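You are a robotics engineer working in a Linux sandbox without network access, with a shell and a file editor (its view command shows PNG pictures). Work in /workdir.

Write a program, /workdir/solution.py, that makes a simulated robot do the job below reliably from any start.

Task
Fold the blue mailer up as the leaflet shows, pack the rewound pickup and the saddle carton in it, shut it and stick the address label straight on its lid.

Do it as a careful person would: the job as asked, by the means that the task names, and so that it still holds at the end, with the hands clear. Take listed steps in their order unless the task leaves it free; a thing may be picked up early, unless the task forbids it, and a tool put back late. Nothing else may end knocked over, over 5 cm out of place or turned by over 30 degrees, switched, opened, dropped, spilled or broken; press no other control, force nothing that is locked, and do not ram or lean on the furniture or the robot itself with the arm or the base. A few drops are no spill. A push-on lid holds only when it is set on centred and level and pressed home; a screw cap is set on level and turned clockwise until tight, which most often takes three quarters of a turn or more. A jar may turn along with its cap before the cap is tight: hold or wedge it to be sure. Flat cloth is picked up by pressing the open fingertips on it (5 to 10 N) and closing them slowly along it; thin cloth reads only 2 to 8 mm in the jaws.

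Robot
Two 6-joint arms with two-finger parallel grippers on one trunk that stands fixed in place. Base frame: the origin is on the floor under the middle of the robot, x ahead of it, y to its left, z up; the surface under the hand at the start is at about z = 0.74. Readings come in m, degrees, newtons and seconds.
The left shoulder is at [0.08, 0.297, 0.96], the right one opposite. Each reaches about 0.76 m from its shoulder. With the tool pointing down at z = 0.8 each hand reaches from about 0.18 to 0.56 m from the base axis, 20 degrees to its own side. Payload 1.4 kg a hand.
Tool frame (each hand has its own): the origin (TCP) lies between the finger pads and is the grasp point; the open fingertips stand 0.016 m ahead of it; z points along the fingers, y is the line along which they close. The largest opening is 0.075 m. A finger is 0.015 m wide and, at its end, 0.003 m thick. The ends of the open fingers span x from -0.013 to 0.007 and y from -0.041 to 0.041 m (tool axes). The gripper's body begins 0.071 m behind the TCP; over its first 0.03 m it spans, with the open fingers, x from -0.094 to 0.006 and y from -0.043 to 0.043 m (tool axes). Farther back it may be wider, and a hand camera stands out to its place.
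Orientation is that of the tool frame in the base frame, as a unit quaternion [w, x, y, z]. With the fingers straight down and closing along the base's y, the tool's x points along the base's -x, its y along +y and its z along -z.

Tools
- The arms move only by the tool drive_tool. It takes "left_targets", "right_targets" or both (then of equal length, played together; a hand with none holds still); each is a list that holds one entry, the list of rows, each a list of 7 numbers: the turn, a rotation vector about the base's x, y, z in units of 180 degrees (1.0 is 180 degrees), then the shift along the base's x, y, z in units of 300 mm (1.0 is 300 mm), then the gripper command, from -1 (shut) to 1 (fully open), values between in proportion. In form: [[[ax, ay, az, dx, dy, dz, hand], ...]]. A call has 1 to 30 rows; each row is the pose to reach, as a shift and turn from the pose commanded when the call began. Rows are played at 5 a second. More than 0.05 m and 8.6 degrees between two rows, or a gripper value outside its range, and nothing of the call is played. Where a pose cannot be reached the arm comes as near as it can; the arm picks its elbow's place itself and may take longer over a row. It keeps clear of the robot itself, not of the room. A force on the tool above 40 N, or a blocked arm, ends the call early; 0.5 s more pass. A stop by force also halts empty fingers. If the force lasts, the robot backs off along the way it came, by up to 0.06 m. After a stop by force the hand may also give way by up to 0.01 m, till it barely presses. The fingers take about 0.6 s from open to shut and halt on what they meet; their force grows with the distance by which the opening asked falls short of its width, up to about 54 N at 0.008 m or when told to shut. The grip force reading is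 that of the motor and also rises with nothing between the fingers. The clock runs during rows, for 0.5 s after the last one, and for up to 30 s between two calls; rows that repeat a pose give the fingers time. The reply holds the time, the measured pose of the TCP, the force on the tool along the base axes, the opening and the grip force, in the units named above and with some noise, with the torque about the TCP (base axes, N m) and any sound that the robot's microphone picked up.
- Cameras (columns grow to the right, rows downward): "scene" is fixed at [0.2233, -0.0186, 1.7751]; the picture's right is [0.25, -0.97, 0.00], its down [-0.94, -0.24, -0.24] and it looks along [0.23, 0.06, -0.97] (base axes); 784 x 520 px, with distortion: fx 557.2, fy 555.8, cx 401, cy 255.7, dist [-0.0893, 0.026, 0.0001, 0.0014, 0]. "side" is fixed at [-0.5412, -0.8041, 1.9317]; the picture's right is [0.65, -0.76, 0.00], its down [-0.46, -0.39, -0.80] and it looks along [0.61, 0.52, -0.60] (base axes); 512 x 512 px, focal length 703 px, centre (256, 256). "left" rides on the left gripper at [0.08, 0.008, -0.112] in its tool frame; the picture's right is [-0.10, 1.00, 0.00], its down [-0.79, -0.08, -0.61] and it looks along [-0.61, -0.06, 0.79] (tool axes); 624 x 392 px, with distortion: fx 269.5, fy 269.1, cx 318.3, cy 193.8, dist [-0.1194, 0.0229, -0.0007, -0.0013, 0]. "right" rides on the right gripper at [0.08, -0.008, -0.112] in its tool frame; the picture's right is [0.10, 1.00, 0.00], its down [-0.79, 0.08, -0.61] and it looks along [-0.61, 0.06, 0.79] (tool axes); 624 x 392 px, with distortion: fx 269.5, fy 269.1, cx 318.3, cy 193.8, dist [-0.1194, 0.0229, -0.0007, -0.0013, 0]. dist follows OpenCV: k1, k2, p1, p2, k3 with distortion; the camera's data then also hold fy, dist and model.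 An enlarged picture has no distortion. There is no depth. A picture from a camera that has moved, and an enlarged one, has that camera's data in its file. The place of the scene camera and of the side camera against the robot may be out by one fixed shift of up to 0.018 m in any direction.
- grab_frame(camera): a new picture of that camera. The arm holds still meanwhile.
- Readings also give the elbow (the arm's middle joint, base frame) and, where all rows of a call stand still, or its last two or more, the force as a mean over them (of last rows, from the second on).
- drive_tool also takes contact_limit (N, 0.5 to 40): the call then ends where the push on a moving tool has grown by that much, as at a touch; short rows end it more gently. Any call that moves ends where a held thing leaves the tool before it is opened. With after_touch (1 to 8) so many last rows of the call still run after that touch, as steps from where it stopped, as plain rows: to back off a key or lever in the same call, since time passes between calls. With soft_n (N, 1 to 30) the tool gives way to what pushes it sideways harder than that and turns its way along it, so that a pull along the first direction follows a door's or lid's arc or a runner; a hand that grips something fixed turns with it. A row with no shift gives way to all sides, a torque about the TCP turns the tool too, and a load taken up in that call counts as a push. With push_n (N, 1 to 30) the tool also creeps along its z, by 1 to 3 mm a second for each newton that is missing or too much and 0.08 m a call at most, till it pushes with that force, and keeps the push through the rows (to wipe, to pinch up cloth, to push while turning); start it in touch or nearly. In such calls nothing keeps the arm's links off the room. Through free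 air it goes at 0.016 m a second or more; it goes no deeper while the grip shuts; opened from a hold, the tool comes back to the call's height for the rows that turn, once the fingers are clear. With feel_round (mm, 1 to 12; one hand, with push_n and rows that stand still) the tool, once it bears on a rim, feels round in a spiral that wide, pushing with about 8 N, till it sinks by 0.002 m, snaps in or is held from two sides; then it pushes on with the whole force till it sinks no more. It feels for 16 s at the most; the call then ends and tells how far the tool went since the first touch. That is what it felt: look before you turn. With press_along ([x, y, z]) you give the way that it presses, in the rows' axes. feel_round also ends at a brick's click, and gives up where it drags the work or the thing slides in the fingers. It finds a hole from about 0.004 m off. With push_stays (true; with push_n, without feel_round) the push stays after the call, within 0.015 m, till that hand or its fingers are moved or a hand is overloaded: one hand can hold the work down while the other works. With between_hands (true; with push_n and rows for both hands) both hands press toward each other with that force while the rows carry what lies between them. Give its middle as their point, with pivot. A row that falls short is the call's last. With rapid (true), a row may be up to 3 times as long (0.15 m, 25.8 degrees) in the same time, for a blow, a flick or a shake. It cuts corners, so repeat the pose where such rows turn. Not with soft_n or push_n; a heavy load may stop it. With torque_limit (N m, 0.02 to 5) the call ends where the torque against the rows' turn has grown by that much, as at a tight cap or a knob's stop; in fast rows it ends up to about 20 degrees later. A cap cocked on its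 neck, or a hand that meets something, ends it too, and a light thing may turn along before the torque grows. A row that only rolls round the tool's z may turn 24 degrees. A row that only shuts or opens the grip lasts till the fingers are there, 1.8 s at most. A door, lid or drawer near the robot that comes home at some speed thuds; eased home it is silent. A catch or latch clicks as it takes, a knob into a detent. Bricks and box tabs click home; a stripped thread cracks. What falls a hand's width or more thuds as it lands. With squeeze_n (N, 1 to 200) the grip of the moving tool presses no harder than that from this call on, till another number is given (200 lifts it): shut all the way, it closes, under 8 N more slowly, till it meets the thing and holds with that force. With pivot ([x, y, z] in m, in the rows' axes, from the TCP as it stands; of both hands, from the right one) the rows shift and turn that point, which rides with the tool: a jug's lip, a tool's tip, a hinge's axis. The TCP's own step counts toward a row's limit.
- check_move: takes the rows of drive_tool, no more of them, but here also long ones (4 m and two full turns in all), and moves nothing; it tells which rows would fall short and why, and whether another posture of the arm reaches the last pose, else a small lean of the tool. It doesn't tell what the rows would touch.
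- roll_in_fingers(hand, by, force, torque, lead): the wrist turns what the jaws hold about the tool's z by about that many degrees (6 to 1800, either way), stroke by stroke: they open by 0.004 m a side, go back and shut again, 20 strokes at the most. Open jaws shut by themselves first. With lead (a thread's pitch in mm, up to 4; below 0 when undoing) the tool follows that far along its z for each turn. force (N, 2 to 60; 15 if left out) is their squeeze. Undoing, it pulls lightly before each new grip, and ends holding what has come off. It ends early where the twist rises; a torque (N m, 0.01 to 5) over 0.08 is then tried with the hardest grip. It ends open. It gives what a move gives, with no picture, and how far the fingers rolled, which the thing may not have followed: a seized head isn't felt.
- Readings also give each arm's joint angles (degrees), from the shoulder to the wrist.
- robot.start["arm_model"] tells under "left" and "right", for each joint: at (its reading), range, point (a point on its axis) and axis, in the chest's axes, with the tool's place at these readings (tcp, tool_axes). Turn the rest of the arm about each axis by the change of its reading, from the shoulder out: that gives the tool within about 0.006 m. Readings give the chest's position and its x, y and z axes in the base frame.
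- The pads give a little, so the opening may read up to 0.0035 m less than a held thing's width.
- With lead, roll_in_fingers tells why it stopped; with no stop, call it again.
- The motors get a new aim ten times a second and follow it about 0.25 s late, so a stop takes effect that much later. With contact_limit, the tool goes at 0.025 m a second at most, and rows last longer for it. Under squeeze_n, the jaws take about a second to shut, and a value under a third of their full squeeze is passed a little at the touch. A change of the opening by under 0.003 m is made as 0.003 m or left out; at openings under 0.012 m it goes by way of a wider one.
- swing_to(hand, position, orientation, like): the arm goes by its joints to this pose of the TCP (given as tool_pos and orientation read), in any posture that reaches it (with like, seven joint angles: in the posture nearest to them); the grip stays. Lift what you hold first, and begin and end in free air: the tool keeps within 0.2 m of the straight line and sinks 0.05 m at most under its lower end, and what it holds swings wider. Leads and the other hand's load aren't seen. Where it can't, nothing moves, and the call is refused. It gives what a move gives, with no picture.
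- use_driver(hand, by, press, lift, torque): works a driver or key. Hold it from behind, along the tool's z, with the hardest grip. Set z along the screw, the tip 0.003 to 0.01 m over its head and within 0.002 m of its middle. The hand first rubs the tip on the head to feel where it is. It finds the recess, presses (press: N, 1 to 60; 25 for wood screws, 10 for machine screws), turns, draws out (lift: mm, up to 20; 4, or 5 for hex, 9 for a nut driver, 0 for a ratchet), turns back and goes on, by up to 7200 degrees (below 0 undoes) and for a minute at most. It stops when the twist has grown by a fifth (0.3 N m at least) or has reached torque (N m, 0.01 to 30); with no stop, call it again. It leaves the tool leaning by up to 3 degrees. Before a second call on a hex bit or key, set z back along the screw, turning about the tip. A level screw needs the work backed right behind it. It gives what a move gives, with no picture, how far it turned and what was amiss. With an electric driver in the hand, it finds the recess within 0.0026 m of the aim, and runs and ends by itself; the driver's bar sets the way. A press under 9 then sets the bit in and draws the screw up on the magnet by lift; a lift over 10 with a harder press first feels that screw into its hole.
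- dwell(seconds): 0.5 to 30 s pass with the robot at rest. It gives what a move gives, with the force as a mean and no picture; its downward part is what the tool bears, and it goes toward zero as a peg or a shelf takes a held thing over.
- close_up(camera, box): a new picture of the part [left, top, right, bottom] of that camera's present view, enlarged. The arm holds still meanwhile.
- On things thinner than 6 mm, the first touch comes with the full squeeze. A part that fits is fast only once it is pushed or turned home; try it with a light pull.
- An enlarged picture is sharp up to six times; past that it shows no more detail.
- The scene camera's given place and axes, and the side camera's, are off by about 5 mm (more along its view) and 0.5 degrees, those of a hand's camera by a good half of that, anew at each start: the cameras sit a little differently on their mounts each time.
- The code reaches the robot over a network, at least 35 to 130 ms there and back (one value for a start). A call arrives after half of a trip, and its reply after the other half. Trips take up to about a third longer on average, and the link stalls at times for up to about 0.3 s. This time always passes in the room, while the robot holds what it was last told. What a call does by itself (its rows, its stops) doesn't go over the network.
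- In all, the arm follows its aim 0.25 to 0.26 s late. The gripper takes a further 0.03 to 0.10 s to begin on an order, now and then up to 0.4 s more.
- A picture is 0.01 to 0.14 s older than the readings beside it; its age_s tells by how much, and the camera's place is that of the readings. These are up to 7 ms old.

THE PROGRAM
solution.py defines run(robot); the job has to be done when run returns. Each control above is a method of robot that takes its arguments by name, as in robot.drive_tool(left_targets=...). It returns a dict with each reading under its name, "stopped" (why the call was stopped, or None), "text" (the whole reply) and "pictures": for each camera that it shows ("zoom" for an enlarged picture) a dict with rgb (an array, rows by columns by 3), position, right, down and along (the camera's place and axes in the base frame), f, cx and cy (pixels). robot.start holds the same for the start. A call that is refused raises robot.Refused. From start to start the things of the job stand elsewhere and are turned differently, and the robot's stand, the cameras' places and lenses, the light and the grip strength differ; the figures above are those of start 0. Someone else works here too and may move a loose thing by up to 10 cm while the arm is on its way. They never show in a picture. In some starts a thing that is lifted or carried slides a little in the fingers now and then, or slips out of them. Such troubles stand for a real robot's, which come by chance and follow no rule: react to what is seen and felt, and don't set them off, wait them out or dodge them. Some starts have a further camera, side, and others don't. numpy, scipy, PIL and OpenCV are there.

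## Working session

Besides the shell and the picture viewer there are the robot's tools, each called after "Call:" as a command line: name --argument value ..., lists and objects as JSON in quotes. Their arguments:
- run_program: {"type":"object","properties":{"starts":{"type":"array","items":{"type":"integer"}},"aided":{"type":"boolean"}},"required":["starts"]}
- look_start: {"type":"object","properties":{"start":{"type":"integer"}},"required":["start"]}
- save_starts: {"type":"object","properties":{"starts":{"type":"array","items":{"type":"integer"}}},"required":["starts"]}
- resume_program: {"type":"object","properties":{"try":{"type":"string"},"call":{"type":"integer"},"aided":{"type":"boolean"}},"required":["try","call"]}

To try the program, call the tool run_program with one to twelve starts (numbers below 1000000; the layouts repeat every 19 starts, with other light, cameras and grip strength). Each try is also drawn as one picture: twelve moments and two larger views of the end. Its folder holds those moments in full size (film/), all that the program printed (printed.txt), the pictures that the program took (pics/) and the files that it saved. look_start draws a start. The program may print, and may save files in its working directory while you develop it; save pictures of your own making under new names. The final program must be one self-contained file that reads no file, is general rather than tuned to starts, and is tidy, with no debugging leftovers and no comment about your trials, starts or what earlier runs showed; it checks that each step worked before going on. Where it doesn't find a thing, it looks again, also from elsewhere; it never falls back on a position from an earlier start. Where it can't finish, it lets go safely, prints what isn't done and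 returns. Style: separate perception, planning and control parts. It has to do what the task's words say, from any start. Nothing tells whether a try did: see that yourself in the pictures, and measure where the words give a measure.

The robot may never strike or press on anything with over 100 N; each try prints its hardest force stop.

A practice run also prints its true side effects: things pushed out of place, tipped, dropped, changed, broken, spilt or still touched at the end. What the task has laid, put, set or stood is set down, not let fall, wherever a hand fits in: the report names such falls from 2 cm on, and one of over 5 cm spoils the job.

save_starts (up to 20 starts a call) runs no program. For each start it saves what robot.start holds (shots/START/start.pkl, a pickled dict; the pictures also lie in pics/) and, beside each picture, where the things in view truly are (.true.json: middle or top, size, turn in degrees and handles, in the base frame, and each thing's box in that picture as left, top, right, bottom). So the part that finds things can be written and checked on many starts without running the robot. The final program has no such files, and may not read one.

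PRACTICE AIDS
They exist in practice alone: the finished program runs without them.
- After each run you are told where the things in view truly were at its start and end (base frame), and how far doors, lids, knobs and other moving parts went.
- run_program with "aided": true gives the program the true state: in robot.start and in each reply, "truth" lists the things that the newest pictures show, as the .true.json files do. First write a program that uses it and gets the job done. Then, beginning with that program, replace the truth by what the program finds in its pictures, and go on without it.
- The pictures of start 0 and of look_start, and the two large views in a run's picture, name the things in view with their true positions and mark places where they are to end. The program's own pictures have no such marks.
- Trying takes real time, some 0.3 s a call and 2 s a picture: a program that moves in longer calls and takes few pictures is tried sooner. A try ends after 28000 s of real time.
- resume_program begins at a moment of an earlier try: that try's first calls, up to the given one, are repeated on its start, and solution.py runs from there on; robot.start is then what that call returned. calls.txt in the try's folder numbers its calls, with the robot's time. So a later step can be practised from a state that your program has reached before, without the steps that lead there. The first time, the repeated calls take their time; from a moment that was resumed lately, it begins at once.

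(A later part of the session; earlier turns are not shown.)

```bash
cd /workdir; cat dev/off.py; cat src/50_planning.py; cat src/57_places.py
```

```text
# offline use: from off import *
import os,glob
_src=''.join(open(f).read() for f in sorted(glob.glob('/workdir/src/*.py'))+['/workdir/dev/harness.py','/workdir/dev/job.py'])
exec(compile(_src,'all','exec'),globals())
def load(path):
    o=Un(open('/workdir/runs/'+path,'rb')).load()
    return o
def job(path):
    j,n,truth=load(path); j.truth=truth; return j
# ======================================================================================
# Planning: clearances, the hand's attitude along a stroke, routes through free air
# ======================================================================================

CLEAR = np.minimum(2 + 0.08 * BALL_BACK, 11)
CLEAR_IN_TOUCH = np.where(BALL_BACK < 10, -99, np.minimum(0.07 * BALL_BACK - 2, 6))
CLEAR_OF_ROBOT = 14.0
AMPLE = 25.0
FIRM = 6.0


class Stop:
    """A station of a stroke: the poses that may serve, and what the hand does and meets there."""

    def __init__(self, poses, mailer, opening=0.0, force=(0, 0, 0), touch=(), ignore=(), cost=0.0, speed=50.0, toward=None):
        self.poses = np.reshape(poses, (-1, 4, 4))
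        self.cost = cost + np.zeros(len(self.poses))
        self.mailer, self.touch, self.ignore = mailer, touch, ignore
        self.opening, self.force, self.speed = opening, np.array(force, float), speed
        self.pose, self.apart, self.toward, self.peak = self.poses[0], False, toward, None

    def at(self, frame):
        """The same stop with the mailer lying elsewhere; one that is apart from the mailer stays where it is."""
        shift, moved = np.eye(4) if self.apart else frame @ inverse(self.mailer.frame), copy.copy(self)
        moved.poses, moved.pose, moved.force = shift @ self.poses, shift @ self.pose, shift[:3, :3] @ self.force
        moved.mailer = self.mailer.moved(frame)
        return moved

    def above(self, height):
        higher = copy.copy(self)
        higher.poses, higher.pose = pose(height * Z) @ self.poses, pose(height * Z) @ self.pose
        return higher


def apartness(a, b):
    """How far the mailer's rim moves between two places on the table."""
    return np.linalg.norm((a - b)[..., :2, 3], axis=-1) + 150 * np.linalg.norm((a - b)[..., :2, 0], axis=-1)


class Room:
    """What the arms have to keep clear of, besides the mailer and each other, and the least slack that a stroke may have."""

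    def __init__(self, blocks=(), near_edge=0.0, left_edge=np.inf):
        self.blocks, self.near_edge, self.left_edge, self.least = dict(blocks), near_edge, left_edge, -6.0
        self.shunned = []

    def dislike(self, places):
        """What speaks against some places for the mailer: how often the present step has failed near them."""
        return sum(3 * (apartness(places, frame) < 45) for frame in self.shunned)

    def lenient(self):
        """For carrying out what has been planned, although the mailer is then seen to lie a little differently."""
        room = copy.copy(self)
        room.least = 2 * self.least
        return room

    def slack(self, balls, mailer, touch=(), ignore=(), others=None):
        """For each posture, how much more room its spheres have than they need (AMPLE at most)."""
        points = balls.reshape(-1, 3)
        radii, clear, in_touch = (np.tile(a, len(balls)) for a in (BALL_RADII, CLEAR, CLEAR_IN_TOUCH))
        lowest = points[:, 2] - radii - clear
        slack = np.minimum(points[:, 2] - radii - mailer.frame[2, 3] - (in_touch if "table" in touch else clear), AMPLE)

        def limit(top, distances, needed):
            low = np.flatnonzero(lowest < top + AMPLE)
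            slack[low] = np.minimum(slack[low], distances(points[low], radii[low]) - radii[low] - needed[low])

        limit(PLATFORM.top, lambda at, _: PLATFORM.distances(at), np.maximum(clear, CLEAR_OF_ROBOT))
        for name, block in self.blocks.items():
            if name not in ignore:
                limit(block.top, lambda at, _: block.distances(at), in_touch if name in touch else clear)
        for touched, needed in ((True, in_touch), (False, clear)):
            names = [name for name in PANELS if (name in touch) == touched and name not in ignore]
            limit(mailer.top(), lambda at, r: mailer.distances(at, names, r + AMPLE + 11), needed)
        slack = slack.reshape(len(balls), -1).min(1)
        if others is not None:
            free = np.flatnonzero(slack > self.least)
            slack[free] = np.minimum(slack[free], gaps(balls[free], others) - CLEAR_OF_ROBOT)
        return slack


def gaps(balls, others):
    """The least distance between each posture's spheres and those of the other arm's postures."""
    coarse = (BALL_BACK > 30) | (np.arange(len(BALL_BACK)) % 6 == 0)
    mine, radii = balls[:, coarse] - others[0, 0], BALL_RADII[coarse]
    least = np.full(len(balls), np.inf)
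    for other in others[:, coarse] - others[0, 0]:
        low, high = (other - radii[:, None]).min(0), (other + radii[:, None]).max(0)
        near = (np.maximum(low - mine, mine - high).max(-1) < radii + CLEAR_OF_ROBOT + AMPLE)
        points = mine[near]
        squares = (points ** 2).sum(1) + (other ** 2).sum(1)[:, None] - 2 * other @ points.T
        distances = np.full(near.shape, np.inf, np.float32)
        distances[near] = (np.sqrt(np.maximum(squares, 0)) - radii[:, None]).min(0, initial=np.inf)
        least = np.minimum(least, (distances - radii).min(1))
    return least


def rate(arm, room, stop, chosen, others):
    """What speaks against some of a stop's poses: nearness to joint limits and obstacles.

    For a firm push the motors aim well beyond the pose, and the robot refuses aims that would meet itself."""
    q, joint_slack = arm.solve(stop.poses[chosen])
    cost = np.where(joint_slack < 6 + room.least / 2, np.inf, np.maximum(16 - joint_slack, 0) ** 2 / 50)
    open_ = np.flatnonzero(np.isfinite(cost))
    if len(open_):
        slack = room.slack(arm.balls(q[open_], stop.opening), stop.mailer, stop.touch, stop.ignore, others)
        force, free = stop.force if stop.peak is None else stop.peak, slack > room.least
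        if np.linalg.norm(force) > FIRM and free.any():
            balls = arm.balls(arm.aim(q[open_[free]], force), stop.opening)
            apart = (PLATFORM.distances(balls.reshape(-1, 3)).reshape(len(balls), -1) - BALL_RADII).min(1)
            apart = apart if others is None else np.minimum(apart, gaps(balls, others) + 5)
            slack[free] = np.minimum(slack[free], apart - CLEAR_OF_ROBOT)
        cost[open_] += np.where(slack <= room.least, np.inf, np.maximum(10 - slack, 0) ** 2 / 60 + np.maximum(-slack, 0) * 2)
    return cost


def plan_stroke(arm, room, stops, others=None):
    """Choose a pose at each stop so that the hand keeps clear and turns little; gives the cost, in which the worst stop counts more."""
    trail, total, before = [], None, None
    for stop in stops:
        axes = stop.poses[:, :3, :3].reshape(-1, 9).astype(np.float32)
        if before is None:
            best, came = np.zeros(len(axes)), np.zeros(len(axes), int)
        else:
            squares = np.maximum(3 - axes @ before.T, 0) * 3283
            through = np.where((squares < 33 ** 2) | (squares.size == 1), squares / 500 + np.sqrt(squares) / 40, np.inf) + total
            best, came = through.min(1), through.argmin(1)
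        chosen = np.flatnonzero(np.isfinite(best + stop.cost))
        tightness = rate(arm, room, stop, chosen, others)
        cost = best[chosen] + stop.cost[chosen] + tightness
        keep = np.argsort(cost)[:min(np.isfinite(cost).sum(), 700)]
        if not len(keep):
            return np.inf
        chosen, total = chosen[keep], cost[keep].astype(np.float32)
        trail.append((chosen, came[chosen], tightness[keep]))
        before = axes[chosen]
    place, worst = 0, 0
    for stop, (chosen, came, tightness) in zip(stops[::-1], trail[::-1]):
        stop.pose, worst, place = stop.poses[chosen[place]], max(worst, tightness[place]), came[place]
    return float(total[0] / len(stops) + worst / 4)


def plan_route(arm, room, mailer, start, goal, others):
    """A way through free air between two (pose, opening) pairs, as stops; slow where it is narrow."""
    def state(tip, opening):
        return np.r_[arm.solve(tip)[0], opening]

    def slack(states):
        return room.slack(arm.balls(states[:, :6], states[:, 6]), mailer, others=others)

    def places(states):
        return arm.forward(states[:, :6])[:, :3, 3]

    def needed(states):
        from_ends = np.linalg.norm(places(states)[:, None] - places(ends), axis=-1)
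        return np.minimum((np.minimum(end_slack, 6) - 1.5 + 0.15 * from_ends).min(1), margin)

    def leg(a, b):
        states = a + (b - a) * np.linspace(0, 1, int(np.linalg.norm((b - a) * weights) / 7) + 2)[:, None]
        room_left = slack(states)
        short = needed(states) - room_left
        return states, room_left, states[short.argmax()] if short.max() > 0 else None

    def waypoints(count):
        tips = []
        for tip, _ in (start, goal):
            ways = (-tip[:3, 2], Z, unit(Z - tip[:3, 2]), unit(Z + arm.mirror * Y), unit(Z - X), unit(0.2 * Z + arm.mirror * Y))
            tips += [pose(away * way) @ tip for away in (20, 50, 100, 170) for way in ways]
            for away in np.geomspace(12, 220, count):
                tips.append(pose(away * unit(random.normal(0, 1, 3) + 0.6 * Z)) @ tip @ small_motion([0, 0, 0, *random.normal(0, away / 14, 3)]))
        spots = random.uniform((250, 60, 880), (480, 400, 1060), (60, 3)) * (1, arm.mirror, 1)
        openings = [start[1]] * (len(tips) // 2) + [goal[1]] * (len(tips) // 2 + len(spots))
        q, joint_slack = arm.solve(np.array(tips + [natural_pose(arm, spot, *random.normal(0, (20, 20, 50))) for spot in spots]))
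        states = np.c_[q, openings]
        return np.concatenate([ends, states[(joint_slack > 6) & (slack(states) > needed(states))]])

    def search(nodes, power):
        """Try the shortest way through some nodes; drop its blocked legs, shun others that pass near them, and try again."""
        squares, legs = (((nodes[:, None] - nodes) * weights) ** 2).sum(-1) + 1e-6, {}
        lengths = squares ** (power / 2) + 25
        for _ in range(150 * power):
            before, way = dijkstra(lengths, indices=1, return_predecessors=True)[1], [0]
            if before[0] < 0:
                break
            while way[-1] != 1:
                way.append(before[way[-1]])
            pairs = list(zip(way, way[1:]))
            legs |= {pair: leg(*nodes[list(pair)]) for pair in pairs if pair not in legs}
            blocked = [pair for pair in pairs if legs[pair][2] is not None]
            if not blocked:
                return nodes[way], [legs[pair][:2] for pair in pairs]
            for pair in blocked:
                off = (((nodes - legs[pair][2]) * weights) ** 2).sum(1)
                toward = off[:, None] - off + squares
                share = np.clip(toward / squares / 2, 0, 1)
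                lengths *= 1 + 0.6 * (off[:, None] + share * (share * squares - toward) < 30 ** 2)
                lengths[pair] = lengths[pair[::-1]] = 0
        return None

    weights = np.array([380, 380, 330, 240, 190, 110, 0.6])
    ends = np.array([state(*start), state(*goal)])
    end_slack, random = slack(ends), np.random.default_rng(0)
    for count, power, margin in ((0, 1, 6), (60, 2, 6), (0, 1, 2), (80, 2, 2), (250, 2, -1)):
        found = search(waypoints(count), power)
        if found:
            break
    else:
        raise Setback(f"no free way for the {arm.name} arm")
    stops = []
    for states, room_left in search(np.concatenate([ends, found[0][1:-1]]), 1)[1]:
        speeds = np.clip(50 + 9 * np.array([room_left[max(i - 5, 0):i + 6].min() for i in range(len(states))]), 45, 260)
        stops += [Stop(tip, mailer, opening, speed=speed) for tip, opening, speed in zip(arm.forward(states[:, :6]), states[:, 6], speeds)][1:]
    for stop in stops[-2:]:
        stop.speed = min(stop.speed, 60)
    return stops


def natural_pose(arm, position, pitch=0.0, sideways=0.0, roll=0.0):
    """Fingers down in the arm's own plane, then pitched outward, swung sideways and rolled."""
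    heading = np.degrees(np.arctan2(*(np.asarray(position)[:2] - arm.root[:2])[::-1]))
    return pose(position, turn(Z, heading) @ turn(Y, -pitch) @ turn(X, sideways) @ turn(Z, roll) @ DOWN)


# ======================================================================================
# Planning: which way to do a step, and where the mailer has to lie for it
# ======================================================================================

FAR_ENOUGH = 330.0


class Way:
    """One way to do a step: the hand, what speaks against it, and how its strokes follow from the mailer.

    The strokes are three lists of stops: to take up the card, to bend it, and to leave it. Meanwhile the other hand presses
    the card down at one of the spots, or takes one of the holds. A way that lifts an ear needs it a little off the table;
    for one that tilts the mailer, the other hand does so while the card is taken up."""

    def __init__(self, hand, cost, maker, *details, spots=(), holds=(), lifts=None, tilts=False, pushes=False):
        self.hand, self.cost, self.maker, self.details = hand, cost, maker, details
        self.spots, self.holds, self.lifts, self.tilts, self.pushes = spots, holds, lifts, tilts, pushes

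    def strokes(self, mailer):
        return self.maker(mailer, *self.details)


def best_way(arms, room, mailer, ways, others=None, helped=False):
    """The cheapest way that works, alone or with the other hand's help: (cost, way, its strokes with their poses chosen)."""
    rated = []
    for way in sorted(ways, key=lambda way: way.cost):
        if way.cost < min([np.inf] + [entry[0] for entry in rated]) + 3 * helped:
            strokes = way.strokes(mailer)
            rated.append((way.cost + plan_stroke(arms[way.hand], room, sum(strokes, []), others), way, strokes))
    best = (np.inf, None, None)
    for cost, way, strokes in sorted(rated, key=lambda entry: entry[0])[:6]:
        if cost < best[0] - 1.5 * helped:
            cost += best_help(arms, room, way, sum(strokes, []))[0] if helped else 0
            best = (cost, way, strokes) if cost < best[0] else best
    return best


def best_first_way(arms, room, mailer, steps):
    """The best way to do the first of some steps that are done in one place, after the cost of the hardest of them."""
    cost, way, strokes = best_way(arms, room, mailer, steps[0](mailer), helped=True)
    if way and steps[1:]:
        cost = max(cost, best_first_way(arms, room, sum(strokes, [])[-1].mailer, steps[1:])[0])
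    return cost, way


def swept(arm, stops):
    """The arm's spheres at some stops, also where it aims at those with a firm push."""
    postures = [(arm.solve(stop.pose)[0], stop) for stop in stops]
    postures += [(arm.aim(q, stop.force), stop) for q, stop in postures if np.linalg.norm(stop.force) > FIRM]
    return arm.balls(np.array([q for q, _ in postures]), np.array([stop.opening for _, stop in postures]))


def grips(stops):
    """Whether these stops end with the fingers shut on the card."""
    return stops[-1].opening == 0 < stops[0].opening


def in_place(stops):
    """Those of a way's stops that the other hand helps with: of a way that slides the mailer, just taking hold."""
    if np.allclose(stops[0].mailer.frame, stops[-1].mailer.frame):
        return stops
    return stops[:1 + [stop.opening for stop in stops].index(0)]


def best_help(arms, room, way, stops):
    """What the other hand does best during a way's stops, a pinning stop or a way to hold, and what that adds to their cost."""
    stops = in_place(stops)
    arm, other, mailer = arms[way.hand], arms[OTHER[way.hand]], stops[0].mailer
    free, path, states = plan_stroke(arm, room, stops), swept(arm, stops), [stop.mailer for stop in stops[2::2]]
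    best = (np.inf if way.spots or way.holds else 0, None)

    def weigh(help_, cost, held):
        return (cost + plan_stroke(arm, room, stops, swept(other, [held])) - free if cost < best[0] and free < np.inf else np.inf), help_

    for aside in (0, 15, 28, 40) if way.spots else ():
        pin = pin_stop(mailer, way.spots, SIDE[other.name] * aside)
        if best[0] > aside / 20:
            best = min(best, weigh(pin, plan_pin(other, room, pin, states, None if aside else path) + aside ** 2 / 1200, pin), key=lambda entry: entry[0])
    for hold in way.holds:
        if best[0] > hold.cost:
            take, there, back = hold.strokes(mailer)
            best = min(best, weigh(hold, hold.cost + plan_stroke(other, room, take + there + back), (take + there)[-1]), key=lambda entry: entry[0])
    return best


HAND_OUTLINE = np.array([(x, y, -104) for x in (-81, -7) for y in (-30, 30)] + [(87, 0, -138), (-44, 0, -140), (-44, 0, -181)])
CARD_MARKS = [(name, point) for name, point, _, _ in outline_marks(14)]


def card_points(mailer):
    """Points along the edges of all panels, in the mailer's own frame."""
    frames = mailer.moved(np.eye(4)).panel_frames()
    return np.array([apply(frames[name], point) for name, point in CARD_MARKS])


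def clear_places(room, mailer):
    """Poses on the table to which the mailer can slide without touching anything, its own first."""
    places = np.array([flat_pose(x, y, yaw, TABLE) for x in range(260, 441, 20) for y in range(-180, 181, 20)
                       for yaw in range(-130, -49, 10)])
    needed = np.array([(x, y, 0, 1) for x in (-135, 135) for y in (-100, 100)]).T
    corners = places @ needed
    places = places[(corners[:, 0].min(1) > room.near_edge - 25) & (corners[:, 1].max(1) < room.left_edge - 10)]
    points = card_points(mailer)
    blocks = [*room.blocks.values(), PLATFORM]

    def gap(frames):
        moved = (points @ np.swapaxes(frames[:, :3, :3], 1, 2) + frames[:, None, :3, 3]).reshape(-1, 3).astype(np.float32)
        return np.array([block.distances(moved).reshape(len(frames), -1).min(1) for block in blocks]).T

    now = gap(mailer.frame[None])
    for share in (1, 0.75, 0.5, 0.25):
        if len(places):
            least = 14 if share == 1 else np.minimum(now, 10) - 1
            places = places[(gap(np.array([blend(mailer.frame, place, share) for place in places])) > least).all(1)]
    return np.concatenate([mailer.frame[None], places])


def joint_costs(arm, stops, places):
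    """For each place of the mailer, a first guess at a stroke's cost from the joints' limits and the platform."""
    costs, shifts = np.zeros(len(places)), places @ inverse(stops[0].mailer.frame)
    stops = [stop for stop in stops if not stop.apart]
    for stop in stops[:1] + stops[:0:-3]:
        left = np.flatnonzero(np.isfinite(costs))
        poses = shifts[left, None] @ stop.poses[np.argsort(stop.cost)[:60]]
        outline = (poses[..., None, :3, 3] + HAND_OUTLINE @ np.swapaxes(poses[..., :3, :3], -1, -2)).reshape(-1, 3)
        clear = PLATFORM.distances(outline).reshape(*poses.shape[:2], len(HAND_OUTLINE)).min(-1) > 26
        slack = np.where(clear, arm.solve(poses)[1], 0).max(1)
        costs[left] = np.maximum(costs[left], np.where(slack < 5, np.inf, np.maximum(20 - slack, 0) ** 2 / 100))
    return costs


def find_place(arms, room, mailer, needs):
    """Where to slide the mailer so that each need is met by one of its (way, stops): (cost, pose, ways)."""
    places = clear_places(room, mailer)
    apart = apartness(places[:, None], places)
    travel = apart[0] / 200 + 0.5 * (apart[0] > 0) + room.dislike(places)
    guesses = [np.array([way.cost + joint_costs(arms[way.hand], stops, places) for way, stops in need]) for need in needs]
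    best, found = (np.inf, None, None), 0
    for _ in range(150):
        totals = travel + sum(guess.min(0) for guess in guesses)
        k = totals.argmin()
        if totals[k] >= best[0] or found > 5:
            break
        cost, ways = travel[k], []
        for need, guess in zip(needs, guesses):
            i = guess[:, k].argmin()
            way, stops = need[i]
            ways.append(way)
            stops = [stop.at(places[k]) for stop in stops]
            cost += way.cost + plan_stroke(arms[way.hand], room, stops)
            cost += best_help(arms, room, way, stops)[0] / 2 if cost < best[0] else 0
            if not np.isfinite(cost):
                guess[i] += 0.1 + 0.5 * (apart[k] < 45)
                guess[:, apart[k] < 45] += 0.05
                guess[i, k] = np.inf
                break
        else:
            best, found, travel[k] = min(best, (cost, places[k], ways), key=lambda x: x[0]), found + 1, np.inf
    return best


def carried(way, goal):
    """A way of gripping the card, with the mailer slid to another place before it is let go."""
    def strokes(mailer):
        take, there, back = way.strokes(mailer)
        return take, there + carry((take + there)[-1], goal), [stop.at(goal) for stop in back]
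    return Way(way.hand, way.cost, strokes, spots=way.spots, lifts=way.lifts)


def from_attitude(way, tip):
    """A way that has to begin in about the attitude of a given pose."""
    def strokes(mailer):
        take, there, back = way.strokes(mailer)
        take[0].cost = np.where(np.linalg.norm(turn_between(tip, take[0].poses), axis=-1) < 45, take[0].cost, np.inf)
        return take, there, back
    return Way(way.hand, way.cost, strokes)


def place_for(arms, room, mailer, steps, together=1):
    """Where the mailer lies best for the first few of some steps, and for as many of the next as may be."""
    needs, state = [], mailer
    for step in steps:
        needs.append([(way, sum(way.strokes(state), [])) for way in step(state)])
        state = needs[-1][0][1][-1].mailer
    found = [find_place(arms, room, mailer, needs[:count]) for count in range(1, len(needs) + 1)]
    return min(enumerate(found), key=lambda entry: entry[1][0] - 4.5 * entry[0] + 100 * (entry[0] + 1 < together))[1][1]


def distance_from_work(mailer, frame):
    """How far a thing lies from where the blank is now, and from where it and the hands will be."""
    at = frame[:3, 3]
    return min(2.2 * mailer.distances(at[None])[0] + 100, *(np.linalg.norm((at - middle)[:2]) for middle in (mailer.point(0, 0), (350, 0, 0))))


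def parking_places(arm, room, mailer, name):
    """Free places on the table for a thing within an arm's reach, as (pose, cost), the farthest from the work first."""
    length, width, _ = SIZES[name]
    outline = list(itertools.product(np.linspace(-length / 2, length / 2, 5), np.linspace(-width / 2 - 12, width / 2 + 12, 4), [8]))
    places, others = [], [mailer] + [block for other, block in room.blocks.items() if other != name]
    for x, y, yaw in itertools.product(range(220, 601, 20), room.left_edge - np.arange(40, 170, 15), (0, 45, 90, 135)):
        frame = flat_pose(x, y, yaw, TABLE)
        points = apply(frame, outline)
        on_table = points[:, 1].max() < room.left_edge - 8 and points[:, 0].min() > room.near_edge + 15
        in_reach = arm.solve(natural_pose(arm, frame[:3, 3], 12))[1] > 9
        if on_table and in_reach and all(thing.distances(points).min() > 18 for thing in others):
            places.append((frame, max(FAR_ENOUGH - distance_from_work(mailer, frame), 0) / 12 + abs(x - 480) / 150))
    return sorted(places, key=lambda place: place[1])
```

```bash
cd /workdir; cat dev/harness.py | sed -n 1,200p; cat dev/job.py
```

```text
# ---------------- dev harness
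import signal, pickle, os, time, json
np.set_printoptions(precision=1, suppress=True, linewidth=200)
def watchdog(sec):
    def boom(*a): raise RuntimeError('watchdog')
    signal.signal(signal.SIGALRM,boom); signal.alarm(sec)
SHORT={n:''.join(w[0] for w in n.split()) if ' ' in n else n for n in PANELS}
def truth_name(n):
    return n.replace('blue mailer ','').replace('wall top','top').replace(' wall','').replace('lid wing','wing').replace(' flap','')
class Spy:
    def __init__(s,robot):
        s.robot=robot; s.start=robot.start; s.n=0; s.truth={}; s.fresh=set(); s.take(robot.start); s.Refused=getattr(robot,'Refused',Exception); s.hist=[]
    def take(s,r):
        if 'truth' in r:
            s.fresh=set()
            for t in r['truth']: s.truth[truth_name(t['name'])]=t; s.fresh.add(truth_name(t['name']))
    def __getattr__(s,k):
        f=getattr(s.robot,k)
        def call(**kw):
            r=f(**kw); s.n+=1; s.take(r)
            if k!='check_move':
                extra=[l for l in r['text'].split('\n') if not l.startswith(('time','left_','right_','chest','left joints','right joints','taken','stops so far')) and 'f, cx' not in l]
                if r['stopped'] or extra: print(f'  !![{s.n}]',r['stopped'],[e[:170] for e in extra])
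            return r
        return call
    def frame(s):
        t=s.truth['blue mailer']; return flat_pose(t['centre'][0]*1000,t['centre'][1]*1000,t['yaw'],TABLE)@pose((0,-51.5*(1-cos(t.get('tilt',0))),0))
    def angles(s): return {k:t['now'] for k,t in s.truth.items() if 'now' in t and k in CREASES}
def rep(rig,M,tag=''):
    s=rig.robot; I=inverse(M); o=f'[{s.n}] {tag:9s}'
    for h in HANDS:
        t=rig.tip(h)
        if t[2,3]<880: o+=f' {h[0]}{np.round((I@t)[:3,3]).astype(int)}e{I[:3,:3]@(t-rig.aim(h))[:3,3]}F{I[:3,:3]@rig.force(h)}'.replace('  ',' ')
    if 'blue mailer' in s.truth:
        m=s.truth['blue mailer']; o+=f' M{np.round(apply(I,np.array(m["centre"])*1000)).astype(int)}y{wrap(m["yaw"]-yaw_of(M)):.0f}t{m["tilt"]}'
    print(o,' '.join(f'{SHORT[k]}{"=" if k in s.fresh else "~"}{a:.0f}' for k,a in s.angles().items() if abs(a)>0.9))
def save(view,name): cv2.imwrite(name+'.jpg',view.rgb[:,:,::-1])
def checkpoint(obj,rig,name):
    obj.last=None; spy=rig.robot; rig.robot=None; rig.reply={k:v for k,v in rig.reply.items() if k!='pictures'}
    sg=rig.calibration.sightings; rig.calibration.sightings=[]; rig.calibration.fingertips={h:[] for h in HANDS}
    with open(f'ck_{name}.pkl','wb') as f: Pk(f).dump((obj,spy.n,spy.truth))
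    rig.robot=spy; rig.calibration.sightings=sg; print(f'CK {name} {spy.n}')
class Pk(pickle.Pickler):
    def persistent_id(s,o):
        if isinstance(o,type) and globals().get(o.__name__) is o and o.__module__ not in ('builtins',) and not o.__module__.startswith(('scipy','numpy')): return o.__name__
    def reducer_override(s,o):
        c=type(o)
        if globals().get(c.__name__) is c and not c.__module__.startswith(('scipy','numpy','builtins')):
            import copyreg; return copyreg._reconstructor,(c,object,None),o.__dict__
        return NotImplemented
class Un(pickle.Unpickler):
    def persistent_load(s,n): return globals()[n]
def restore(robot,path):
    obj,n,truth=Un(open(path,'rb')).load(); spy=Spy(robot); spy.n=n; spy.truth=truth|spy.truth; return obj,spy
def tool(M,p,lean,cam):
    z=-unit(lean); x=np.asarray(cam,float); x=unit(x-z*(x@z))
    return M@pose(p,np.c_[x,np.cross(z,x),z])
# ---------------- dev job
Final=Job; final_run=run
Rig.force=lambda s,hand: np.array(s.reply[f'{hand}_wrist_force'])
class Job(Final):
    every=99; quiet=True; fix=np.eye(4); last=None
    def __init__(s,robot): Final.__init__(s,Spy(robot))
    def calibrate(s):
        Final.calibrate(s); cal=s.rig.calibration; spy=s.rig.robot
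        print('cal',np.round(np.percentile([float(np.std(edge_errors(v,e,s.mailer.frame,cal.camera_frame(v)))) for v,e in cal.sightings],(50,100)),1),len(cal.sightings))
        if spy.truth: s.fix=s.mailer.frame@inverse(spy.frame())
        cal.fingertips={h:[] for h in HANDS}
    def fit(s,view,old):
        dd=dict(s.doubts); t=time.time(); ok=Final.fit(s,view,old); spy=s.rig.robot; d=inverse(old.frame)@s.mailer.frame; A=s.mailer.angles; e=''
        if spy.truth:
            keep(s,view,old,dd)
            if 'blue mailer' in spy.fresh and ok:
                m=inverse(s.mailer.frame)@s.fix@spy.frame()
                if np.linalg.norm(m[:2,3])>7 or abs(yaw_of(m))>3: e=f' OFF{np.round(m[:2,3]).astype(int).tolist()}y{yaw_of(m):.0f}'
                elif spy.truth['blue mailer']['tilt']<3: s.fix=blend(s.fix,s.mailer.frame@inverse(spy.frame()),0.5)
        T={k:a for k,a in spy.angles().items() if k in spy.fresh}
        print(f'[{spy.n}] {"seen" if ok else "UNSEEN"} {(view.hand or "s")[0]} d{np.round(d[:3,3]).astype(int).tolist()}y{yaw_of(d):.0f}{e}'.replace(', ',','),' '.join(f'{SHORT[k]}={a:.0f}'+(f'?{s.doubts[k]:.0f}' if s.doubts[k]>6 else '')+(f'!{T[k]:.0f}' if abs(T.get(k,a)-a)>4 else '') for k,a in A.items() if k not in s.fast and (abs(a)>3.5 or abs(T.get(k,a)-a)>4)))
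        if getattr(s,'cheat',0): s.mailer=s.mailer.folded({k:a for k,a in T.items() if k not in s.fast})
        return ok
    def choose(s,ways,others=None):
        t=time.time()
        try: way,st=Final.choose(s,ways,others)
        except Trouble: diagnose(s,ways,4,others); raise
        if way is s.last or 'from_attitude' in way.maker.__qualname__: return way,st
        s.last=way; a,b=st[0][0].mailer.frame,sum(st,[])[-1].mailer.frame; P=lambda f:f'({f[0,3]:.0f},{f[1,3]:.0f},{yaw_of(f):.0f})'
        print(f'WAY {way.hand} {way.maker.__name__}{str([round(float(d)) if isinstance(d,float) else d for d in way.details if not isinstance(d,(dict,np.ndarray,list))]).replace(" ","")} {P(a)}{"" if np.allclose(a,b) else "->"+P(b)}',s.attitude(sum(st,[]))); return way,st
    def pin(s,hand,pin): Final.pin(s,hand,pin); s.show('pin '+s.attitude([pin])+' ',hand,s.pins[hand][0])
    def true_item(s,name):
        t=s.rig.robot.truth.get({'pickup':'rewound pickup','carton':'saddle carton','feeder':'label feeder','leaflet':'leaflet'}[name]); return f"{np.round(np.array(t['centre'])*1000).astype(int).tolist()} {t['yaw']:.0f} t{t.get('tilt')}" if t else '-'
    def survey(s):
        Final.survey(s); print('survey',s.room.near_edge,s.room.left_edge,*[f'{n}{np.round(f[:2,3]).astype(int).tolist()}{yaw_of(f):.0f}/{s.true_item(n)}' for n,f in s.things.items() if n!='leaflet'])
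    def transfer(s,way):
        name=way.details[0]; print('transfer',name,way.hand,way.details[2:4]); Final.transfer(s,way); b=s.things[name]; print('moved',name,'->',b[:2,3],round(yaw_of(b)),name in s.packed); checkpoint(s,s.rig,str(s.rig.robot.n))
    def spot(s,name,cam,*a):
        was=s.things[name]; ok=Final.spot(s,name,cam,*a); b=s.things[name]; print(f'[{s.rig.robot.n}] spot',name,cam,ok,b[:2,3],round(yaw_of(b)),'d',(b-was)[:2,3],'true',s.true_item(name)); return ok
    def show(s,tag,hand,stop=None):
        rig=s.rig; spy=rig.robot; I=inverse(s.mailer.frame); T=I@rig.tip(hand); want=(stop.mailer if stop else s.mailer).angles
        e=I[:3,:3]@(rig.tip(hand)-stop.pose)[:3,3] if stop else np.zeros(0); r=lambda v:str(np.round(v).astype(int).tolist()).replace(' ',''); M=''
        if 'blue mailer' in spy.fresh:
            m=inverse((stop.mailer if stop else s.mailer).frame)@s.fix@spy.frame(); M=f' M{r(m[:2,3])}y{yaw_of(m):.0f}t{spy.truth["blue mailer"]["tilt"]}'
        print(f'[{spy.n}] {tag} {hand[0]}{r(T[:3,3])} e{r(e)} F{r(I[:3,:3]@rig.force(hand))} o{rig.opening(hand):.1f}{M}',
              ' '.join(f'{SHORT[k]}={a:.0f}/{want[k]:.0f}' for k,a in spy.angles().items() if k in spy.fresh and k not in s.fast and max(abs(a-s.mailer.angles[k]),abs(a-want[k]))>4.5))
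    def attitude(s,stops):
        I=inverse(s.mailer.frame); f=lambda v: f'{np.degrees(np.arctan2(v[1],v[0])):.0f}'
        o=[f'{np.degrees(np.arccos(min(-T[2,2],1))):.0f}@{f(-T[:3,2])}c{f(T[:3,0])}' for T in (I@x.pose for x in stops)]
        o=[x for i,x in enumerate(o) if i==0 or x!=o[i-1]]
        return ' '.join(o if len(o)<5 else [o[int(i)] for i in np.linspace(0,len(o)-1,4)])
    def zoom(s,h,name,r=35): save(s.rig.look(h,s.rig.tip(h)[:3,3],r),name)
    def play(s,hand,stops,hold=1):
        for i in range(0,len(stops),s.every):
            part=stops[i:i+s.every]; s.rig.follow(hand,part,hold); s.show(f'{i+len(part)}/{len(stops)}',hand,part[-1])
        if stops: s.expect(stops[-1].mailer)
    def push(s,hand,stops,holding):
        f=s.rig.follow; o=OTHER[hand]; held=s.rig.tip(o)
        def follow(h,st,*a,**k):
            r=f(h,st,*a,**k)
            if h==hand and (getattr(s,'loud',0) or st[0].mailer is stops[-1].mailer):
                I=inverse(s.mailer.frame); d=s.rig.tip(o); x=''
                if holding: x=f' H{np.round(I[:3,:3]@(d-held)[:3,3]).astype(int).tolist()}r{np.round(I[:3,:3]@turn_between(held,d)).astype(int).tolist()}o{s.rig.opening(o):.1f}'.replace(', ',',')
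                s.show(f'push {np.linalg.norm(st[0].force):.1f}N{x}',h,st[0])
            return r
        s.rig.follow=follow
        try: return Final.push(s,hand,stops,holding)
        finally: del s.rig.follow
    def latch(s,side,hand,pinch):
        f=s.rig.follow
        def follow(h,st,*a,**k):
            r=f(h,st,*a,**k); s.show('latch',h,st[-1]); return r
        if s.every<9: s.rig.follow=follow
        try: Final.latch(s,side,hand,pinch)
        finally: s.rig.__dict__.pop('follow',0)
    def perform(s,way,*a,**k):
        Final.perform(s,way,*a,**k); checkpoint(s,s.rig,str(s.rig.robot.n))
    def way_for(s,*steps,**k):
        t=time.time(); c=best_way(s.rig.arms,s.room,s.mailer,steps[0](s.mailer),helped=True)[0]
        print('cost',round(c,1))
        if c>7: diagnose(s,steps[0](s.mailer),1)
        return Final.way_for(s,*steps,**k)
STEPS='get_ready clear_table raise_walls fold_ears roll_sides pack fold_flaps shut_lid label finish'.split()
def do(j,first='get_ready',last='finish'):
    """Run some steps with the log in log.txt and a short account printed."""
    import sys,io,contextlib,traceback
    class Tee:
        def __init__(s): s.f=open('log.txt','w'); s.out=sys.stdout
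        def write(s,t):
            s.f.write(t); s.f.flush()
            if t.startswith('Trying'): s.out.write(f'[{j.rig.robot.n}] '+t[16:110]+'\n')
        def flush(s): pass
    t=time.time(); marks=[]; err=''; SPY[:]=[j]
    with contextlib.redirect_stdout(Tee()):
        try:
            for name in STEPS[STEPS.index(first):STEPS.index(last)+1]:
                print('=====',name); getattr(j,name)(); checkpoint(j,j.rig,name); marks.append(f'{name}:{j.rig.robot.n}')
        except Exception as e:
            err=f'FAILED {name} [{j.rig.robot.n}] {e!r}'[:200]; print(''.join(traceback.format_exc().splitlines(1)[-9:])); checkpoint(j,j.rig,'fail')
    print(*marks,err or 'OK',f'{time.time()-t:.0f}s')
def keep(j,v,old,doubts):
    spy=j.rig.robot; os.makedirs('views',exist_ok=True)
    d={k:getattr(v,k) for k in ('frame','given','focal','centre','dist','hand')}; d['jpg']=cv2.imencode('.jpg',v.rgb,[1,97])[1]
    d|=dict(truth=j.fix@spy.frame(),angles=j.mailer.angles|{k:a for k,a in spy.angles().items() if k in spy.fresh},fresh=set(spy.fresh),guess=(old.frame,old.angles),doubts=doubts,balls=[j.rig.balls(h)[0] for h in HANDS],things=dict(j.things),fast=dict(j.fast),packed=dict(j.packed))
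    pickle.dump(d,open(f'views/{spy.n:03d}.pkl','wb'))
def resume(robot,*paths):
    def off(p):
        r=Un(open('/workdir/runs/'+p,'rb')).load()[0].rig.reply; return sum(np.abs(np.subtract(r[k],robot.start[k])).sum() for k in ('left_tool_pos','right_tool_pos'))
    path=min(paths,key=off); print('from',path)
    j,spy=restore(robot,'/workdir/runs/'+path); j.rig.robot=spy; j.rig.reply=robot.start; j.mailer=j.mailer.folded({})
    for a in j.rig.arms.values(): a.load=NO_LOAD
    upgrade(j)
    return j
def why(arm,room,stops,others=None):
    for i,st in enumerate(stops):
        ok=np.flatnonzero(np.isfinite(st.cost)); q,js=arm.solve(st.poses[ok]); g=js>4; o=f'stop {i}: n {len(ok)} joints ok {g.sum()} (best {js.max(initial=-99):.0f})'
        if g.any():
            b=arm.balls(q[g],st.opening); sl=room.slack(b,st.mailer,st.touch,st.ignore,others); k=sl.argmax(); o+=f' room ok {(sl>-3).sum()} (best {sl.max():.1f})'
            if sl.max()<0:
                c=b[k]; parts={n:st.mailer.distances(c,[n])-BALL_RADII-(CLEAR_IN_TOUCH if n in st.touch else CLEAR) for n in PANELS if n not in st.ignore}
                parts|={n:B.distances(c)-BALL_RADII-CLEAR for n,B in (room.blocks|{'platform':PLATFORM}).items() if n not in st.ignore}
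                parts['table']=c[:,2]-BALL_RADII-TABLE-(CLEAR_IN_TOUCH if 'table' in st.touch else CLEAR)
                o+=' '+' '.join(f'{n}:{v.min():.0f}(back {BALL_BACK[v.argmin()]:.0f})' for n,v in parts.items() if v.min()<0)
            if (sl>-3).any(): continue
        print(o)
    for n in range(1,len(stops)+1):
        if not np.isfinite(plan_stroke(arm,room,stops[:n],others)): print('dies at',n-1); break
    I=inverse(stops[0].mailer.frame); f=lambda v: f'{np.degrees(np.arctan2(v[1],v[0])):.0f}'
    for k in (max(n-2,0),n-1):
        st=stops[k]; c=rate(arm,room,st,np.arange(len(st.cost)),others); o=np.argsort(c)[:8]
        print(k,np.isfinite(c).sum(),[f'{np.degrees(np.arccos(min(-T[2,2],1))):.0f}@{f(-T[:3,2])}c{f(T[:3,0])}:{x:.1f}' for T,x in zip(I@st.poses[o],c[o])])
def reason(arm,room,st,others=None):
    ok=np.flatnonzero(np.isfinite(st.cost)); q,js=arm.solve(st.poses[ok]); g=js>4
    if not g.any():
        k=js.argmax(); d=np.degrees(np.minimum(q[k]-arm.limits[:,0],arm.limits[:,1]-q[k])); return f'j{d.argmin()}:{js[k]:.0f}'
    b=arm.balls(q[g],st.opening); sl=room.slack(b,st.mailer,st.touch,st.ignore,others); c=b[sl.argmax()]
    if sl.max()>room.least: return 'turn'
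    parts={SHORT.get(n,n):st.mailer.distances(c,[n])-BALL_RADII-(CLEAR_IN_TOUCH if n in st.touch else CLEAR) for n in PANELS if n not in st.ignore}
    parts|={n:B.distances(c)-BALL_RADII-(14 if n=='platform' else CLEAR) for n,B in (room.blocks|{'platform':PLATFORM}).items() if n not in st.ignore}
    parts['table']=c[:,2]-BALL_RADII-TABLE-(CLEAR_IN_TOUCH if 'table' in st.touch else CLEAR)
    n=min(parts,key=lambda n:parts[n].min()); return f'{n}:{parts[n].min():.0f}b{BALL_BACK[parts[n].argmin()]:.0f}'
def diagnose(j,ways,n=8,others=None):
    got=[]
    for w in ways:
        k,h,c=[d for d in w.details if not isinstance(d,(dict,np.ndarray))],w.hand,w.cost
        stops=sum(w.strokes(j.mailer),[]); arm=j.rig.arms[h]
        bad=[i for i,st in enumerate(stops) if not np.isfinite(rate(arm,j.room,st,np.flatnonzero(np.isfinite(st.cost)),others)).any()]
        got.append((len(bad)+c/10,h,k,bad,stops))
    for _,h,k,bad,stops in sorted(got,key=lambda g:g[0])[:n]:
        print(h[0],k,len(stops),' '.join(f'{i}={reason(j.rig.arms[h],j.room,stops[i],others)}' for i in bad[:7]) or f'{plan_stroke(j.rig.arms[h],j.room,stops,others):.1f}')
def upgrade(j):
    for a in j.rig.arms.values(): a.__dict__.setdefault('shift',np.zeros(3))
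    j.every=99; j.room.__dict__.setdefault('shunned',[]); j.rig.unsure=set(HANDS); j.room.least=-6.0

_plan_route=plan_route
def plan_route(*a):
    t=time.time()
    try: return _plan_route(*a)
    except Trouble:
        with open(f'route_{int(time.time())%10000}.pkl','wb') as f: Pk(f).dump(a)
        raise
    finally:
        if time.time()-t>3: print(f'route took {time.time()-t:.0f}s')
def peek(j,hand):
    """dev: a side view of the box with a free hand"""
    s=SIDE[hand]; arm=j.rig.arms[hand]
    for lean,d in itertools.product((30,20,10,0),(190,220,160)):
        tip=j.mailer.frame@pose((s*d,-25,60),turn(Y,s*lean)@turn(Z,90+90*s)@DOWN); q,sl=arm.solve(tip)
        if sl>5 and j.room.slack(arm.balls(q[None],75),j.mailer,others=j.rig.claims(OTHER[hand]))[0]>5:
            j.go(hand,tip,75); return True

_read_label=read_label; SPY=[]
def read_label(view,e):
    a=_read_label(view,e)
    if SPY:
        j=SPY[0]; spy=j.rig.robot; t=spy.truth.get('address label'); os.makedirs('labels',exist_ok=True)
        pickle.dump((dict(frame=view.frame,given=view.given,focal=view.focal,centre=view.centre,dist=view.dist,hand=view.hand,jpg=cv2.imencode('.jpg',view.rgb,[1,97])[1],balls=[j.rig.balls(h)[0] for h in HANDS],e=e,t=t,M=j.mailer.frame)),open(f'labels/{spy.n:03d}.pkl','wb'))
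        print(f'[{spy.n}] label amiss',a if a is None else (a[:2,3],round(yaw_of(a),1)),'exp',(inverse(j.mailer.frame)@e)[:3,3],'true',t and (apply(inverse(spy.frame()),np.array(t['centre'])*1000),round(t['yaw']-yaw_of(spy.frame()),1),t['tilt']))
    return a
```

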